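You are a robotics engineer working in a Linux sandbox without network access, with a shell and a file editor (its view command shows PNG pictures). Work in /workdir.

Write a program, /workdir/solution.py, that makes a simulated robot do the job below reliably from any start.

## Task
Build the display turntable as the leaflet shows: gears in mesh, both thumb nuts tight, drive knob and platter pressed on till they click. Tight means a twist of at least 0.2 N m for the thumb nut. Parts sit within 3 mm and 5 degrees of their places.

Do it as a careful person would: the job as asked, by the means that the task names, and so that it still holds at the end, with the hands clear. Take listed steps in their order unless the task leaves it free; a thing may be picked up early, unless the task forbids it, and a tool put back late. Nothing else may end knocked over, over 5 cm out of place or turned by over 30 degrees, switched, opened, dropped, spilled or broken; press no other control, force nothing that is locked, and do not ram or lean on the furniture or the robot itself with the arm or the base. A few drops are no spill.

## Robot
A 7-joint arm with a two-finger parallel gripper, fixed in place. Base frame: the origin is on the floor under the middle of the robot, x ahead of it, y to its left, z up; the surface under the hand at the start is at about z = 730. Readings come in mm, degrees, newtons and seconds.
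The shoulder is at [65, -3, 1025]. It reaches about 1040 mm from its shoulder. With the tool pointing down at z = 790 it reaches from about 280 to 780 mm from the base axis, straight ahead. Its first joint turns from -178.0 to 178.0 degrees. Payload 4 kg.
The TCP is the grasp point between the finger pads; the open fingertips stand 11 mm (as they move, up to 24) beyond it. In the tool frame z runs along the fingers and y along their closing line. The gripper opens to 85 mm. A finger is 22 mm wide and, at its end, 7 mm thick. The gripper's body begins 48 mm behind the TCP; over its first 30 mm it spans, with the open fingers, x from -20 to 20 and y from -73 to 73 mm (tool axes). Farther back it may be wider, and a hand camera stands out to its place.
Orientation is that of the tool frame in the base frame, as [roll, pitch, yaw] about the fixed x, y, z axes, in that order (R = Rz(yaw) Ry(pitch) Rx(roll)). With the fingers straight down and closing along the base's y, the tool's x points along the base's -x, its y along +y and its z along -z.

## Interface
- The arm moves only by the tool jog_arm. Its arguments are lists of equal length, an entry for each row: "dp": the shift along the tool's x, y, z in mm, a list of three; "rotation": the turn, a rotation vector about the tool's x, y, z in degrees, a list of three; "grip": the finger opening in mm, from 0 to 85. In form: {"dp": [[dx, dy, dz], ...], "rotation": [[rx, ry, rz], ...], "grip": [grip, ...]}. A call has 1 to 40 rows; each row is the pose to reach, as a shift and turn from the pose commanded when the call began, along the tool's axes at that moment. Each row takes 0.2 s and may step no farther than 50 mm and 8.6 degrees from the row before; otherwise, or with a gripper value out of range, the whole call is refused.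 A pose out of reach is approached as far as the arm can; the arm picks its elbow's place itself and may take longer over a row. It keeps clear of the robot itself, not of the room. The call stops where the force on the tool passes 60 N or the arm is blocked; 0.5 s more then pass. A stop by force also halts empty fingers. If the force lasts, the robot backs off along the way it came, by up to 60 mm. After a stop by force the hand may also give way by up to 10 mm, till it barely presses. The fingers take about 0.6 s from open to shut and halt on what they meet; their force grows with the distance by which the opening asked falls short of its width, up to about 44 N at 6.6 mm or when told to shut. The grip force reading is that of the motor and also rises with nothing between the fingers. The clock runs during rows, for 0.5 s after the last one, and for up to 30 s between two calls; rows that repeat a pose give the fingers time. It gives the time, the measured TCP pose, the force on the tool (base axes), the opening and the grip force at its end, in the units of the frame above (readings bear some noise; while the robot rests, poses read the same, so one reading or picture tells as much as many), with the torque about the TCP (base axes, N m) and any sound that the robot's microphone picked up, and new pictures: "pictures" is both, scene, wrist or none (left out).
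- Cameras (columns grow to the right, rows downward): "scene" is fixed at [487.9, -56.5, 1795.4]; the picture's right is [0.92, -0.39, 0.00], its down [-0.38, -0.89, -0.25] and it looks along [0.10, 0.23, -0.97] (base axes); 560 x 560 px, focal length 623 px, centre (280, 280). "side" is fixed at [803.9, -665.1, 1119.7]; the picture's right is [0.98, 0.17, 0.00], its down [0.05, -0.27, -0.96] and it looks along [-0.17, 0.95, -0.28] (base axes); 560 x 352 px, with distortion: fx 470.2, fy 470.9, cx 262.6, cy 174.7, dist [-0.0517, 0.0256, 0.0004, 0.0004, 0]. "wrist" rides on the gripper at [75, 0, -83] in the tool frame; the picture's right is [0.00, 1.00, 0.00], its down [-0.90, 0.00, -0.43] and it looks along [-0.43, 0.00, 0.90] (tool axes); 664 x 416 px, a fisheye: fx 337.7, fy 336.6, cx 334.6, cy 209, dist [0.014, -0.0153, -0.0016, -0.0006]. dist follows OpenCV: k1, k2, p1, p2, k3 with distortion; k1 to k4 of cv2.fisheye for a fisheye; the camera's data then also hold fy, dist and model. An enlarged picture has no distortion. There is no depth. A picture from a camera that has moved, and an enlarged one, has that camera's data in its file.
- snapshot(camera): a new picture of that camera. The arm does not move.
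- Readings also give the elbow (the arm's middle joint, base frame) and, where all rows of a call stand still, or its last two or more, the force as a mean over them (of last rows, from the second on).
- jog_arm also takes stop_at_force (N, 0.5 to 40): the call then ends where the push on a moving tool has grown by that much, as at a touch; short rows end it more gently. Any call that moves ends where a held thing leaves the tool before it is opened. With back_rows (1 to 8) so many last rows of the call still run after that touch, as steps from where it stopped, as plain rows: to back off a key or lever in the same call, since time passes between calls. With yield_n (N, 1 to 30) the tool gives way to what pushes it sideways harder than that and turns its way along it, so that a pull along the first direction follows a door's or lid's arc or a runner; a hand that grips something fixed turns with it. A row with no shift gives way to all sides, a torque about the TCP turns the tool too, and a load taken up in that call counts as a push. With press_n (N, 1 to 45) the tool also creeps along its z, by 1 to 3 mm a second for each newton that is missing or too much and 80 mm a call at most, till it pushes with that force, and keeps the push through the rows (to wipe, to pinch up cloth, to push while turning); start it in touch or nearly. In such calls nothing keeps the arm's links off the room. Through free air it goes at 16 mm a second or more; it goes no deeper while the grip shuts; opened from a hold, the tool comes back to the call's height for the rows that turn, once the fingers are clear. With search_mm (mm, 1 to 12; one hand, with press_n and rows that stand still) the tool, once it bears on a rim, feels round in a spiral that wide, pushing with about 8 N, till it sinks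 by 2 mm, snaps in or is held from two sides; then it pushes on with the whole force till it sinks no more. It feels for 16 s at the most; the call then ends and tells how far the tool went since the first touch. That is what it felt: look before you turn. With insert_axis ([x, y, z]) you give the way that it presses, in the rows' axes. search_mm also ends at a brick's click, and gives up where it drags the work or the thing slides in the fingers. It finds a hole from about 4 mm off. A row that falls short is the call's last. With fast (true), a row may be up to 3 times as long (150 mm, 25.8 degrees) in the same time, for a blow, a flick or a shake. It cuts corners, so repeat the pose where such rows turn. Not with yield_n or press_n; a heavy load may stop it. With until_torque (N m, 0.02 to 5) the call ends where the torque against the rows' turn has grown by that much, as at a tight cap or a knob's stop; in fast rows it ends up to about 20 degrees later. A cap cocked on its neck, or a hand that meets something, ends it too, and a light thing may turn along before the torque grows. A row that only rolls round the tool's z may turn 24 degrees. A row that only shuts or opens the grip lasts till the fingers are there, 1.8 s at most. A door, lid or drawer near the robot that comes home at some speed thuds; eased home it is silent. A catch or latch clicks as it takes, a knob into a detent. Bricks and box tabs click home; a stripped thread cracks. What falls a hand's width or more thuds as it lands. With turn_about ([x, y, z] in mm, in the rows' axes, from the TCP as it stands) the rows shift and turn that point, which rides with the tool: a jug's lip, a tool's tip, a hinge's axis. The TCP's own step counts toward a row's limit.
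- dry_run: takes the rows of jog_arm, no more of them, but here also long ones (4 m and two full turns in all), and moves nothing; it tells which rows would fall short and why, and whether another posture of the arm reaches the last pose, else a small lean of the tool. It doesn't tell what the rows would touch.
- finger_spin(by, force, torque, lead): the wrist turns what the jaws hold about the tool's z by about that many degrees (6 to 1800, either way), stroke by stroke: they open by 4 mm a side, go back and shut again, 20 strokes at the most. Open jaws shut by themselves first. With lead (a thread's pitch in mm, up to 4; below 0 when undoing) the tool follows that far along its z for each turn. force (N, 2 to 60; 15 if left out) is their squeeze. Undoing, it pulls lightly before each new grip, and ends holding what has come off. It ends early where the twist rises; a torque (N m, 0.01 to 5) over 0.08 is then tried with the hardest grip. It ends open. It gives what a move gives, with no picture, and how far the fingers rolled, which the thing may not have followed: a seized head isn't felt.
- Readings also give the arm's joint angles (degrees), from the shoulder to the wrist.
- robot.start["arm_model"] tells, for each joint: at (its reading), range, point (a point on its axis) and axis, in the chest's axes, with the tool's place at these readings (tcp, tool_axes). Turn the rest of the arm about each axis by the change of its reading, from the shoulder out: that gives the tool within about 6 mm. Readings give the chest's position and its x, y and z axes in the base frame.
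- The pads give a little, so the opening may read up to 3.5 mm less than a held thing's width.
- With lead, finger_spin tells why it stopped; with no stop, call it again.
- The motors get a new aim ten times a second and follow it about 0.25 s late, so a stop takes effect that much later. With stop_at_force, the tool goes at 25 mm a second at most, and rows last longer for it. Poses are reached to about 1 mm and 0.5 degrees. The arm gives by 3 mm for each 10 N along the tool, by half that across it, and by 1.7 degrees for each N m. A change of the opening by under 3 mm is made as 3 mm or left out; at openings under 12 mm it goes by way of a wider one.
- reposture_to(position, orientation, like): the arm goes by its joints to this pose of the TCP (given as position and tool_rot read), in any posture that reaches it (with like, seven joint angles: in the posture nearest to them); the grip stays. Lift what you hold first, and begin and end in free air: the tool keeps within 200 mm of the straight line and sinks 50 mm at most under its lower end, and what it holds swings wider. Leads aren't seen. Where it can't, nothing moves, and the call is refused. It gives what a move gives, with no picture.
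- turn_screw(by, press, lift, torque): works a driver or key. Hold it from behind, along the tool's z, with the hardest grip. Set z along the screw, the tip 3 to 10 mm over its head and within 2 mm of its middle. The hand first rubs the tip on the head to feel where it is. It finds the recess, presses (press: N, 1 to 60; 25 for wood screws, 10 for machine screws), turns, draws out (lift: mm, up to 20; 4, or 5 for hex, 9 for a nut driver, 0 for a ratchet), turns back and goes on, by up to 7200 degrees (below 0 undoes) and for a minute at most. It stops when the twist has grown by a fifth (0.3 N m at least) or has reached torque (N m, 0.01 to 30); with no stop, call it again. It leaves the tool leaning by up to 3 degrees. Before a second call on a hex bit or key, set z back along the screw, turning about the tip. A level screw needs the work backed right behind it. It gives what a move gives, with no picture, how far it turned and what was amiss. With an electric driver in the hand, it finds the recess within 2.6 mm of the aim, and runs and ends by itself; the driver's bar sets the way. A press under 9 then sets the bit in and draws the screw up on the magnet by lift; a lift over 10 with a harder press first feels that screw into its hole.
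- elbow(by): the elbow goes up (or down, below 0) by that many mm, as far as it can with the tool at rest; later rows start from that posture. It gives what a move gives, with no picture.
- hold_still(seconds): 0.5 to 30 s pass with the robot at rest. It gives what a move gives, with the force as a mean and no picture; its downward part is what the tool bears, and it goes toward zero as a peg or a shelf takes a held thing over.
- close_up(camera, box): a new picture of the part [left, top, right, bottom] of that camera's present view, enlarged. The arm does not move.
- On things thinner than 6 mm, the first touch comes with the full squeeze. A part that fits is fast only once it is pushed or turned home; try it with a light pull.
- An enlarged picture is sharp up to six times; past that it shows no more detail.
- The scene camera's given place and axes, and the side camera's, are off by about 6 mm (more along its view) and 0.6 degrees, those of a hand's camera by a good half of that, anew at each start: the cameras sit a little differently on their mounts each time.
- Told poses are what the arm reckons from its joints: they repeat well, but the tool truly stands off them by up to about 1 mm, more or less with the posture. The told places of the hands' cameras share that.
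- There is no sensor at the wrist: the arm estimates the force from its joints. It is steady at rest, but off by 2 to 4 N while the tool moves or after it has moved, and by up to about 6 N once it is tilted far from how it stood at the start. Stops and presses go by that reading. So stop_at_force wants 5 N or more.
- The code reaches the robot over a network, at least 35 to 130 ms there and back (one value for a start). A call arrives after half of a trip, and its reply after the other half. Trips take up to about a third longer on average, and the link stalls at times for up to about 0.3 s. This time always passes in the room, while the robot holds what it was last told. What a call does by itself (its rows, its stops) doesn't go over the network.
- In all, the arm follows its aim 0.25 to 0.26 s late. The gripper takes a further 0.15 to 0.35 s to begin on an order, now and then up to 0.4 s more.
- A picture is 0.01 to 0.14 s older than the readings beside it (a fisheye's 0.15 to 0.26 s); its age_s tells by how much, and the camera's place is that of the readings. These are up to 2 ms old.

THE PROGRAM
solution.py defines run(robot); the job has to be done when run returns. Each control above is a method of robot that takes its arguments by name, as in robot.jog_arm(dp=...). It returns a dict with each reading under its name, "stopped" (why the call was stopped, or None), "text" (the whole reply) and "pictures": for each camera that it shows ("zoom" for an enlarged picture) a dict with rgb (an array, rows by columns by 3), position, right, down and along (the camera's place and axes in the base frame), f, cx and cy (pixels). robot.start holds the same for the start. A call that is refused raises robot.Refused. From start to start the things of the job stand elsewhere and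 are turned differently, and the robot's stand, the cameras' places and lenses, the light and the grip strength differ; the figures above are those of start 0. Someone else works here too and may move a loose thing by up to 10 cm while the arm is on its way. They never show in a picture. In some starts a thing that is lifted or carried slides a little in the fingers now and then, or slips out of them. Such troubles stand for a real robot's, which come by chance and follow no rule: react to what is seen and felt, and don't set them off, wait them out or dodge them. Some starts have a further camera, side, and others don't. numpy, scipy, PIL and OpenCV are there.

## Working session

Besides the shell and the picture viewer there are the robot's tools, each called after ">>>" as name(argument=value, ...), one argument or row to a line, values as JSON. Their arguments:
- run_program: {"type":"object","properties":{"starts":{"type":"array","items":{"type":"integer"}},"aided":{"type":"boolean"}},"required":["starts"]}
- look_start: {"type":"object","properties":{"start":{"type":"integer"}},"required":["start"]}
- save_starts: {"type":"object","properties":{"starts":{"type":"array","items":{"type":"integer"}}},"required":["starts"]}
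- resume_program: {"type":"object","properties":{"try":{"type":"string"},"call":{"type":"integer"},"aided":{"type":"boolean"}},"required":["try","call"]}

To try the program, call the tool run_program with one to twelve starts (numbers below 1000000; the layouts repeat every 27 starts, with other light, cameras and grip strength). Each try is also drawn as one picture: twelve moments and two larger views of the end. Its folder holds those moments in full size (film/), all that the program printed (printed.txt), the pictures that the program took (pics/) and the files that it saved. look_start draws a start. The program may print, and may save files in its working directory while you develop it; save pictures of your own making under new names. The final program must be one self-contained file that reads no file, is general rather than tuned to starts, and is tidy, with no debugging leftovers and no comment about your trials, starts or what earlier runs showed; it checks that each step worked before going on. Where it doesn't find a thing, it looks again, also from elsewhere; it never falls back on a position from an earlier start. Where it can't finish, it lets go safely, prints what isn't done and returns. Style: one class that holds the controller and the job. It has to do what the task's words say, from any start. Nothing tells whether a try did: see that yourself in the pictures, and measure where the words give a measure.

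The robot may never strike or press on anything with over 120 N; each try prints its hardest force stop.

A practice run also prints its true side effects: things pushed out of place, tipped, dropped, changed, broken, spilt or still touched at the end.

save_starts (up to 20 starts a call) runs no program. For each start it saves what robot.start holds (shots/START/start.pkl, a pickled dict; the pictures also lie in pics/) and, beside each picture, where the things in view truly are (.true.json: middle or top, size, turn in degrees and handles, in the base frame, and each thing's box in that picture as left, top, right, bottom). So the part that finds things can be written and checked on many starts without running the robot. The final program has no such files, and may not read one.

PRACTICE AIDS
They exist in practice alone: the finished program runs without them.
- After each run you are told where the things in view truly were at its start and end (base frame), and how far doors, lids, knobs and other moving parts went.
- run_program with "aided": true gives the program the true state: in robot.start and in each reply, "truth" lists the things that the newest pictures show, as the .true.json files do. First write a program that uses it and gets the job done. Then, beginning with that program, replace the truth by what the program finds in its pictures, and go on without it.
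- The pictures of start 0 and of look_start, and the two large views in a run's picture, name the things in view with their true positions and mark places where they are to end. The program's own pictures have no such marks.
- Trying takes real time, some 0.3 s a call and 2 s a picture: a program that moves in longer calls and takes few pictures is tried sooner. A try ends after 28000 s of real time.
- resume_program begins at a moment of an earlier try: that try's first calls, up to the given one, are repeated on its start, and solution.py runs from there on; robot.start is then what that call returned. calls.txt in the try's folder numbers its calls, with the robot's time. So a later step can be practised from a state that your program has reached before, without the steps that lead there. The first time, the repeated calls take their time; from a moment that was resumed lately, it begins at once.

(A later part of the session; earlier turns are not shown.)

View /workdir/start0/pics/000_scene.png

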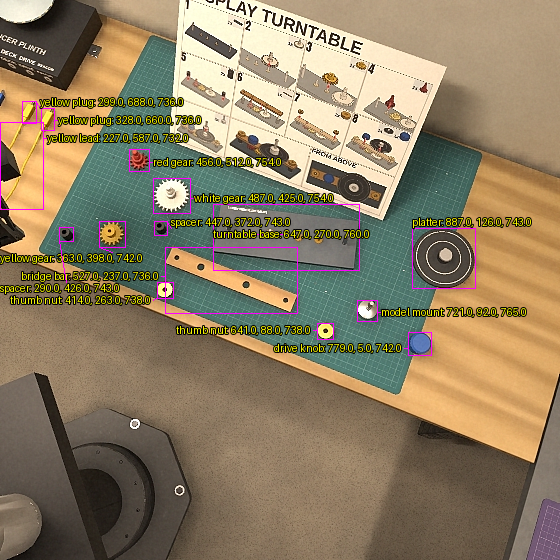

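```bash
cd /workdir; cat dev/lib.py dev/show.py dev/slides.py dev/t4.py dev/e6.py dev/e8.py; ls runs; ls runs/011_start2 | head -20; du -sh runs
```

```text
import json,glob,pickle,sys,time
import numpy as np
_src=''.join(open(f'/workdir/dev/{f}').read() for f in ('p1_shapes.py','p2_vision.py','p3_find.py') if glob.glob(f'/workdir/dev/{f}'))
exec(compile(_src,'lib','exec'))
def start(s): return pickle.load(open(f'/workdir/shots/{s}/start.pkl','rb'))
def truth(s):
    T={}
    for f in glob.glob(f'/workdir/shots/{s}/pics/000_*.true.json'):
        for t in json.load(open(f))['things']: T[(t['name'],tuple(t['centre']))]=t
    return list(T.values())
from PIL import Image
def load(path, corr=np.eye(4)):
    j=json.load(open(path.replace('.png','.json'))); j['rgb']=np.array(Image.open(path).convert('RGB'))
    return make_view(j,corr)
def overlay(v, items, zoom=1):
    im=cv2.resize(v.rgb,None,fx=zoom,fy=zoom,interpolation=cv2.INTER_CUBIC).copy()
    for body,pose in items:
        e=edge_points(v,body,pose)
        for p in e.pixel: cv2.circle(im,tuple(int(round(c*16)) for c in (p+0.5)*zoom-0.5),16,(255,0,255),-1,cv2.LINE_AA,4)
    return im
def sheet(ims,out,cols=3,size=500):
    ims=[cv2.resize(i,(size,int(size*i.shape[0]/i.shape[1])),interpolation=cv2.INTER_AREA) for i in ims]
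    h=max(i.shape[0] for i in ims); M=np.zeros((h*((len(ims)+cols-1)//cols),size*cols,3),np.uint8)
    for k,i in enumerate(ims): M[k//cols*h:k//cols*h+i.shape[0],k%cols*size:(k%cols+1)*size]=i
    Image.fromarray(M).save(out)
import sys,re
f=sys.argv[1]; mode=sys.argv[2] if len(sys.argv)>2 else 'brief'
L=open(f'/workdir/runs/{f}/printed.txt').read().split('\n')
if mode=='brief':
    for l in L:
        if (not l.startswith(('  #','[')) or re.search(r'\] (calibrated|twist|put down|down|plan|dropped)|heard|left the tool|out of reach|blocked|passed',l)): print(l[:230])
else:
    a,b=int(mode),int(sys.argv[3])
    for l in L:
        m=re.match(r'\s*[#\[](\d+)',l)
        if m: n=int(m.group(1))
        if 'n' in dir() and a<=n<=b: print(l[:260])
import sys,re,glob,os
import numpy as np
for d in sorted(glob.glob('/workdir/runs/'+sys.argv[1]+'*')):
    f=d+'/log.txt' if os.path.exists(d+'/log.txt') else d+'/printed.txt'
    sup={}
    for l in open(f):
        m=re.match(r'\[(\d+)\] held ([a-z ]+) <.* sup (\S+) n (\d+)> \((\S+) (\S+) (\S+) \| yaw \S+ tip (\S+) (\S+)\) \((\S+) (\S+) (\S+) \| yaw \S+ tip (\S+) (\S+)\)',l)
        if m:
            v=np.array(m.groups()[4:],float); dd=v[:5]-v[5:]; sup.setdefault(m.group(2),[]).append(float(m.group(3)))
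            if np.abs(dd[:3]).max()>1.5 or np.abs(dd[3:]).max()>2: print(d.split('/')[-1],m.group(1),m.group(2),m.group(3),np.round(dd,1))
    print(d.split('/')[-1],{k:min(v) for k,v in sup.items()})
import sys; sys.path.insert(0,'dev')
from lib import *
for s in range(20):
    st=start(s); v=make_view(st['pictures']['scene'],np.eye(4)); mat=find_mat(v,732)
    if mat is None: print(s,'no mat'); continue
    lf=find_leaflet(v,mat@frame((0,40,0)),90)
    v.screens=[(LEAFLET_SOLIDS,lf.pose@frame(rotation=(-LEAFLET_LEAN,0,0))),(ROOM,mat)]
    t=[t for t in truth(s) if t['name']=='turntable base']
    if not t: print(s,'no truth'); continue
    t=t[0]; t0=time.time()
    c=spot(v,assembly([]),mat,MAT_HALF)
    print(s,round(lf.support,2),[(round(float(m),2),int(norm(p[:2,3]-t['centre'][:2])),int(wrap(heading(p[:3,0])-t['yaw']))) for m,p in c[:3]],round(time.time()-t0,1))
def run(robot):
    b = TurntableBuilder(_Spy(robot))
    b.lenses = {'wrist': b.robot.snapshot(camera='wrist')['pictures']['wrist'], 'scene': b.robot.snapshot(camera='scene')['pictures']['scene']}
    b.corrections['wrist'] = frame((1.45,2.91,-12.08),(0.03,0.02,-0.30))
    b.base = upright((646.5,270.5,732.16),150); b.mat_z=732.16
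    b.leaflet = upright((738,448,732), -45) @ frame((0, -96.5, 0), (-27, 0, 0))
    b.fitted=[(k,frame((PINS[k],0,14))) for k in PINS]+[('spacer',frame((x,0,12))) for x in POSTS]+[('bridge bar',frame((0,0,35))),('thumb nut',frame((-103,0,45)))]
    S=lambda k,x,y: SimpleNamespace(kind=k,pose=upright((x,y,732)))
    b.loose=[S('thumb nut',641,88),S('drive knob',779,5),S('platter',887,126),S('model mount',721,92)]
    b.grip=36
    print(b.robot.start.keys())
    def spin(**kw):
        b.read(b.robot.finger_spin(**kw)); b.aim=b.tool.copy(); b.grip=36
        b.note('spun', inverse(b.base) @ b.tool); print(b.reply['text']); print([k for k in b.reply])
    yaw=b.facing()
    at=lambda x,z,yaw: hand_pose(carry(b.base,(x,0,z)),yaw)
    b.line_to(at(-103,130,yaw)); b.line_to(at(-103,48+finger_reach(26),yaw),step=8,stop_at_force=8)
    spin(by=720,torque=0.35,lead=1.25)
    b.robot.close_up(camera='wrist',box=[250,100,420,300])
    # own test of the twist
    b.set_grip(0); b.read(b.robot.hold_still(seconds=0.5)); print(b.reply['torque'])
    for k in range(4):
        b.jog([b.aim@upright((0,0,0),a) for a in np.arange(1,3)*0.25],until_torque=0.3); print(b.reply['torque'], b.reply['tool_rot'])
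    b.set_grip(36); print(b.reply['torque'], b.reply['tool_rot'])
    b.line_to(shifted(b.aim, UP*70), step=15)
    def tool_for(x, z, yaw, dx=0):
        t = hand_pose((0,0,0), yaw); t = frame(rotation=swing((t @ b.held.pose)[:3,2], UP)) @ t
        return shifted(t, carry(b.base, (x,0,z)) - (t @ b.held.pose)[:3,3] - level(yaw)*dx)
    def bring(kind, x, mouth, seat, force=8, dx=55):
        thing = [t for t in b.loose if t.kind == kind][0]
        plan=b.pick(thing)
        if plan.tilt>0:
            b.measure_held()
            spot=np.array([480,300,732.2]); yw=b.bearing(spot)
            t=hand_pose((0,0,0),yw,lean_towards(yw,plan.tilt)); t = frame(rotation=swing((t @ b.held.pose)[:3,2], UP)) @ t
            t=shifted(t, spot-(t@b.held.pose)[:3,3])
            b.travel(shifted(t,UP*10)); b.line_to(shifted(t,-UP*1),step=1.5,rest=1,stop_at_force=8)
            thing=SimpleNamespace(kind=kind,pose=b.tool@b.held.pose); b.set_grip(plan.opening); b.held=None; b.loose.append(thing)
            b.line_to(shifted(b.aim,UP*50-b.aim[:3,2]*20))
            b.pick(thing)
        b.travel(tool_for(x, mouth+25, yaw, dx))
        b.measure_held(); b.measure_base(0, 140)
        b.line_to(tool_for(x,mouth+15, yaw), rest=0)
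        b.line_to(tool_for(x,mouth+4, yaw), step=10, rest=3)
        b.note('hover', inverse(b.base) @ b.tool @ b.held.pose)
        b.line_to(tool_for(x,seat, yaw), step=1.5, rest=1, stop_at_force=force)
        b.note('down', inverse(b.base) @ b.tool @ b.held.pose); print(b.reply['text'])
    def release(kind, x, seat):
        b.set_grip(SHAPES[kind].grip_width+9); b.held=None; b.fitted.append((kind, frame((x,0,seat))))
        b.line_to(shifted(b.aim, UP*70), step=15)
    bring('thumb nut', 103, 57, 45)
    spin(by=1800,torque=0.35,lead=1.25,force=10)
    spin(by=1800,torque=0.35,lead=1.0,force=10)
    b.line_to(at(103,47+finger_reach(26),yaw_and_lean(b.aim)[0]))
    spin(by=1800,torque=0.35,lead=0.5,force=10)
    release('thumb nut',103,44)
    for kind,x,mouth,dx in (('drive knob',-57,58,55),('platter',29,58,85)):
        bring(kind,x,mouth,44,dx=dx)
        for k in range(9):
            b.jog([shifted(b.aim,-UP*0.75),shifted(b.aim,-UP*1.5)]+[shifted(b.aim,-UP*1.5)]*2)
            b.note('press', inverse(b.base) @ b.tool @ b.held.pose, b.reply['force'])
            if b.reply['force'][2]>35: break
        print([k for k in b.reply])
        b.measure_held()
        b.line_to(shifted(b.tool,UP*0.0))
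        release(kind,x,47)
    bring('model mount',29,69,48)
    release('model mount',29,53)
    b.robot.snapshot(camera='wrist'); b.robot.close_up(camera='side',box=[150,150,400,350])
_approach = TurntableBuilder.approach
def approach(self, kind):
    if not any(t.kind == kind for t in self.loose):
        self.survey([kind], 1)
        if not any(t.kind == kind for t in self.loose): raise self.robot.Refused('lost ' + kind)
    return _approach(self, kind)
TurntableBuilder.approach = approach
002_start0
003_start0
004_start0
005_start0
006_start0
007_start0
008_start0
009_start0
010_start11
010_start18
010_start2
010_start4
011_start2
012_start0
012_start1
012_start3
012_start4
calls.txt
film
film.png
pics
printed.txt
solution.py
614M	runs
```

```bash
cd /workdir; for r in 012_start0 012_start1 012_start4; do echo == $r; n=$(grep -n 'plan bridge bar' runs/$r/printed.txt | head -1 | cut -d: -f1); tail -n +$n runs/$r/printed.txt | awk '/hover/{c++} c==1' | head -24 | cut -c1-250; done
```

```text
== 012_start0
[162] hover (0.19 0.61 63.20 | yaw -0.07 tip -0.00 -0.20)
  #163 jog_arm dp=3 grip=0.00 -> [646.8, 271.5, 820.6] F[-1.4, -1.9, 0.6] Tz0.05 w32.0 q[18, 59, -18, 54, 16, 69, 116] t289.2 
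  #164 jog_arm dp=23 grip=0.00 stop_at_force=9 -> [646.8, 271.4, 801.9] F[-0.9, -2.8, 0.1] Tz0.13 w32.0 q[18, 60, -18, 55, 17, 67, 116] t293.6 ['stopped in row 19: the force on the tool changed by as much as was ask']
[164] down (0.41 -0.10 44.30 | yaw -0.07 tip -0.10 -0.20)
  #165 jog_arm dp=3 grip=0.00 -> [646.8, 271.1, 804.5] F[-0.2, -2.5, -0.9] Tz0.03 w32.0 q[18, 60, -18, 55, 17, 67, 116] t294.7 
  #166 jog_arm dp=12 grip=0.00 stop_at_force=9 -> [647.4, 270.8, 797.3] F[-0.5, -2.9, 0.4] Tz0.07 w32.0 q[18, 60, -18, 56, 17, 65, 116] t297.4 ['stopped in row 11: the force on the tool changed by as much as was ask']
[166] down (-0.72 -0.01 39.69 | yaw 0.03 tip 0.60 0.10)
  #167 jog_arm dp=3 grip=0.00 -> [647.5, 271.1, 800.2] F[-0.9, -2.4, -1.1] Tz0.01 w32.0 q[18, 60, -18, 55, 17, 66, 116] t298.5 
  #168 jog_arm dp=9 grip=0.00 stop_at_force=9 -> [647.0, 271.1, 797.2] F[0.0, -3.5, 0.3] Tz-0.02 w32.0 q[18, 60, -18, 56, 17, 66, 116] t300.6 ['stopped in row 8: the force on the tool changed by as much as was aske']
[168] down (-0.14 -0.02 39.59 | yaw -0.07 tip 0.40 -0.00)
  #169 jog_arm dp=3 grip=0.00 -> [647.0, 270.9, 800.0] F[0.6, -3.0, -1.5] Tz-0.03 w32.0 q[18, 60, -18, 55, 17, 66, 116] t301.8 
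  #170 jog_arm dp=9 grip=0.00 stop_at_force=9 -> [647.3, 271.1, 797.2] F[0.4, -3.4, -1.5] Tz-0.06 w32.0 q[18, 61, -18, 56, 17, 66, 116] t303.9 ['stopped in row 8: the force on the tool changed by as much as was aske']
[170] down (-0.35 -0.13 39.59 | yaw -0.07 tip 0.30 -0.10)
  #171 jog_arm dp=3 grip=0.00 -> [647.5, 271.0, 800.2] F[0.2, -3.7, -2.2] Tz-0.08 w32.0 q[18, 60, -18, 56, 17, 66, 116] t305.1 
  #172 jog_arm dp=9 grip=0.00 stop_at_force=9 -> [647.3, 270.7, 796.9] F[-0.1, -3.3, -1.1] Tz-0.05 w32.0 q[18, 61, -18, 56, 17, 66, 116] t307.1 ['stopped in row 8: the force on the tool changed by as much as was aske']
[172] down (-0.55 0.22 39.29 | yaw -0.07 tip 0.30 -0.10)
  #173 jog_arm dp=3 grip=0.00 -> [647.5, 271.3, 799.9] F[-0.7, -5.0, -2.4] Tz0.0 w32.0 q[18, 60, -18, 55, 17, 66, 116] t308.3 
  #174 jog_arm dp=9 grip=0.00 stop_at_force=9 -> [647.4, 271.1, 797.5] F[0.5, -2.8, -0.9] Tz-0.04 w32.0 q[18, 60, -18, 56, 17, 66, 116] t310.5 ['stopped in row 8: the force on the tool changed by as much as was aske']
[174] down (-0.49 -0.18 39.89 | yaw -0.07 tip 0.40 -0.10)
  #175 jog_arm dp=3 grip=0.00 -> [647.3, 270.9, 799.8] F[0.3, -2.1, -2.2] Tz0.05 w32.0 q[18, 61, -18, 55, 17, 66, 116] t311.6 
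  #176 jog_arm dp=9 grip=0.00 stop_at_force=9 -> [647.4, 271.1, 797.8] F[-0.9, -2.2, 0.3] Tz0.09 w32.0 q[18, 61, -18, 55, 17, 66, 116] t313.6 ['stopped in row 7: the force on the tool changed by as much as was aske']
[176] down (-0.40 -0.13 40.19 | yaw -0.07 tip 0.20 -0.20)
  #177 jog_arm dp=3 grip=0.00 -> [647.0, 270.8, 800.5] F[0.4, -0.6, -1.4] Tz0.11 w32.0 q[17, 60, -18, 56, 17, 66, 116] t314.8 
  #178 jog_arm dp=10 grip=0.00 stop_at_force=9 -> [647.2, 270.8, 792.5] F[-0.8, -1.3, 6.0] Tz0.03 w32.0 q[17, 61, -18, 55, 17, 66, 116] t317.3 
== 012_start1
[175] hover (-0.35 0.33 63.59 | yaw -0.11 tip -0.20 -0.00)
  #176 jog_arm dp=3 grip=0.00 -> [528.4, 418.1, 820.9] F[0.4, 0.2, 0.2] Tz0.22 w32.0 q[35, 56, -15, 60, 13, 65, 85] t313.6 
  #177 jog_arm dp=23 grip=0.00 stop_at_force=9 -> [528.3, 419.0, 796.8] F[-0.1, 0.1, 0.5] Tz0.16 w32.0 q[35, 58, -14, 62, 14, 62, 84] t318.6 ['stopped in row 22: the force on the tool changed by as much as was ask']
[177] down (0.24 -0.22 39.29 | yaw 0.19 tip 0.10 0.00)
  #178 jog_arm dp=3 grip=0.00 -> [528.3, 419.2, 799.9] F[0.6, -0.2, -0.2] Tz0.1 w32.0 q[36, 57, -14, 62, 14, 62, 84] t319.7 
  #179 jog_arm dp=9 grip=0.00 stop_at_force=9 -> [528.2, 418.9, 796.9] F[0.0, -0.1, 0.8] Tz0.1 w32.0 q[35, 58, -14, 62, 14, 62, 84] t321.8 ['stopped in row 7: the force on the tool changed by as much as was aske']
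[179] down (0.19 -0.08 39.39 | yaw 0.19 tip 0.20 0.00)
  #180 jog_arm dp=3 grip=0.00 -> [528.3, 418.3, 799.7] F[-1.8, 1.3, -1.4] Tz0.1 w32.0 q[35, 58, -14, 61, 14, 62, 84] t323.0 
  #181 jog_arm dp=9 grip=0.00 stop_at_force=9 -> [529.0, 418.3, 792.5] F[-1.8, -1.0, 4.5] Tz0.24 w32.0 q[35, 58, -15, 62, 14, 62, 84] t325.4 
[181] down (-0.53 -0.20 34.98 | yaw -0.11 tip -0.40 -0.10)
  #182 jog_arm dp=2 grip=0.00 -> [529.0, 418.2, 792.5] F[-0.8, 0.3, 0.6] Tz0.11 w32.0 q[35, 58, -15, 62, 14, 62, 84] t326.4 
  #183 jog_arm dp=3 grip=41.00 -> [529.0, 418.2, 792.5] F[-0.4, 0.0, 0.2] Tz0.1 w40.6 q[35, 58, -15, 62, 14, 62, 84] t327.8 
  #184 jog_arm dp=3 grip=41.00 -> [529.4, 418.2, 833.6] F[0.2, -0.1, 0.6] Tz0.15 w40.6 q[35, 55, -15, 60, 13, 66, 85] t329.0 
  #185 jog_arm dp=16 grip=41.00 -> [496.5, 387.0, 832.7] F[-0.1, 0.4, -0.6] Tz0.19 w40.6 q[44, 48, 5, 73, -5, 59, 5] t332.8 
[186] part bridge bar <(529.79 417.54 767.14 | yaw 133.54 tip 0.00 0.00) sup 0.91 n 130> [194.0, 144.0, 89.0] 0.82
[186] plan thumb nut (536.27 233.39 732.28 | yaw -45.00 tip 0.00 0.00) 26.09 0 17.83 42
  #187 jog_arm dp=8 grip=42.00 -> [536.4, 233.2, 839.5] F[0.3, -0.1, 0.1] Tz0.19 w40.6 q[32, 42, 10, 85, -8, 54, 6] t335.3 
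[188] part thumb nut <(536.69 233.48 732.19 | yaw -45.00 tip 0.00 0.00) sup 0.93 n 105> [244.0, 221.0, 117.0] 0.93
  #190 jog_arm dp=3 grip=42.00 -> [536.2, 233.7, 790.3] F[0.9, -0.2, -0.1] Tz0.2 w40.6 q[32, 46, 9, 88, -9, 46, 7] t339.0 
  #191 jog_arm dp=10 grip=42.00 stop_at_force=9 -> [537.0, 234.1, 758.7] F[0.4, 0.2, 0.1] Tz0.2 w40.6 q[31, 49, 8, 89, -9, 42, 7] t341.6 
  #192 jog_arm dp=3 grip=0.00 -> [537.0, 234.2, 758.9] F[0.3, 0.3, 0.3] Tz0.19 w24.0 q[31, 49, 8, 89, -9, 42, 7] t343.2 
  #193 jog_arm dp=9 grip=0.00 -> [536.7, 233.4, 838.8] F[0.2, 0.2, -0.8] Tz0.03 w24.0 q[32, 42, 9, 86, -7, 52, 6] t345.6 
[194] held thumb nut <(535.75 232.70 811.77 | yaw -45.00 tip -0.00 -0.00) sup 0.94 n 87> (-1.30 0.07 27.02 | yaw 71.30 tip -0.30 -0.30) (-0.74 0.00 26.71 | yaw 71.30 tip -0.30 -0.30)
  #195 jog_arm dp=14 grip=0.00 -> [561.8, 382.4, 837.0] F[0.1, -0.1, 0.6] Tz-0.06 w24.0 q[49, 56, 28, 60, -24, 70, -70] t349.3 
== 012_start4
[160] hover (-0.48 -0.11 59.82 | yaw -0.56 tip -0.00 0.13)
  #161 jog_arm dp=3 grip=0.00 -> [515.8, 140.3, 825.1] F[-1.3, 0.7, -3.9] Tz-0.04 w31.8 q[34, 40, 27, 98, -23, 48, -82] t282.8 
  #162 jog_arm dp=23 grip=0.00 stop_at_force=9 -> [516.0, 140.9, 796.5] F[0.8, -1.4, -1.2] Tz0.05 w31.8 q[33, 42, 26, 100, -25, 44, -80] t288.0 ['stopped in row 23: the force on the tool changed by as much as was ask']
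[162] down (-0.21 0.17 35.32 | yaw -0.06 tip 0.10 0.13)
  #163 jog_arm dp=2 grip=0.00 -> [516.0, 140.9, 796.5] F[0.9, -1.3, -1.5] Tz0.06 w31.8 q[33, 42, 26, 99, -25, 44, -80] t289.0 
  #164 jog_arm dp=3 grip=41.00 -> [516.0, 140.9, 796.5] F[1.0, -1.2, -1.6] Tz0.05 w40.9 q[33, 42, 26, 99, -25, 44, -80] t290.5 
  #165 jog_arm dp=3 grip=41.00 -> [516.2, 140.6, 831.7] F[-0.1, 1.0, -3.0] Tz0.02 w40.9 q[34, 39, 27, 98, -23, 49, -82] t291.7 
  #166 jog_arm dp=16 grip=41.00 -> [471.7, 136.8, 832.0] F[-0.5, -1.1, -0.8] Tz0.02 w40.9 q[20, 33, 3, 106, -2, 41, -12] t295.4 
[167] part bridge bar <(515.91 140.78 766.91 | yaw -85.11 tip 0.00 0.00) sup 0.87 n 151> [191.0, 144.0, 98.0] 0.76
[167] plan thumb nut (617.87 -191.72 731.49 | yaw -90.00 tip 0.00 0.00) -18.97 0 28.87 42
  #168 jog_arm dp=14 grip=42.00 -> [617.3, -191.8, 838.4] F[-0.9, 1.4, -1.8] Tz0.07 w40.9 q[-15, 48, 8, 71, -7, 60, 5] t299.0 
[169] part thumb nut <(617.73 -191.59 731.40 | yaw -90.00 tip 0.00 0.00) sup 0.97 n 105> [232.0, 185.0, 72.0] 0.97
  #171 jog_arm dp=3 grip=42.00 -> [617.6, -191.7, 790.2] F[1.3, 0.3, -1.1] Tz0.01 w40.9 q[-15, 52, 8, 73, -7, 55, 5] t302.4 
  #172 jog_arm dp=10 grip=42.00 stop_at_force=9 -> [618.0, -192.0, 758.5] F[0.5, -0.5, 0.5] Tz-0.1 w40.9 q[-15, 55, 7, 74, -8, 51, 6] t304.9 
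  #173 jog_arm dp=3 grip=0.00 -> [618.1, -192.0, 758.7] F[0.8, -0.3, 0.6] Tz-0.12 w25.5 q[-15, 55, 7, 74, -8, 51, 6] t306.5 
  #174 jog_arm dp=9 grip=0.00 -> [617.5, -191.9, 837.9] F[0.9, -0.5, -2.9] Tz0.05 w25.5 q[-15, 49, 8, 71, -7, 60, 5] t308.9 
[175] held thumb nut <(616.90 -191.28 810.71 | yaw -90.00 tip 0.09 -0.03) sup 0.98 n 88> (-0.82 -0.44 27.18 | yaw 71.20 tip -0.20 -0.10) (-0.58 0.00 27.30 | yaw 71.20 tip -0.20 -0.10)
  #176 jog_arm dp=35 grip=0.00 -> [452.8, 238.3, 836.6] F[-1.1, 0.5, -2.6] Tz0.04 w25.5 q[32, 34, 0, 101, 0, 44, -27] t316.6 
[177] held thumb nut <(452.28 238.22 809.49 | yaw -66.30 tip -0.31 0.07) sup 0.99 n 85> (-0.76 -0.05 27.10 | yaw 71.20 tip -0.20 -0.10) (-0.82 -0.44 27.18 | yaw 71.20 tip -0.20 -0.10)
[178] base <(515.80 141.32 731.46 | yaw -85.02 tip 0.00 0.00) sup 0.69 n 226>
  #179 jog_arm dp=3 grip=0.00 -> [508.1, 243.8, 828.0] F[-2.0, -1.4, -2.8] Tz0.05 w25.5 q[29, 40, 0, 91, 0, 49, -24] t318.0 
  #180 jog_arm dp=4 grip=0.00 -> [507.4, 243.8, 821.4] F[0.3, -0.8, -1.2] Tz0.07 w25.5 q[29, 41, 0, 91, 0, 48, -24] t319.3 
[181] held thumb nut <(506.74 243.76 794.30 | yaw -66.20 tip -0.00 0.00) sup 0.92 n 85> (-0.76 -0.07 27.10 | yaw 71.20 tip -0.20 -0.10) (-0.76 -0.05 27.10 | yaw 71.20 tip -0.20 -0.10)
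```

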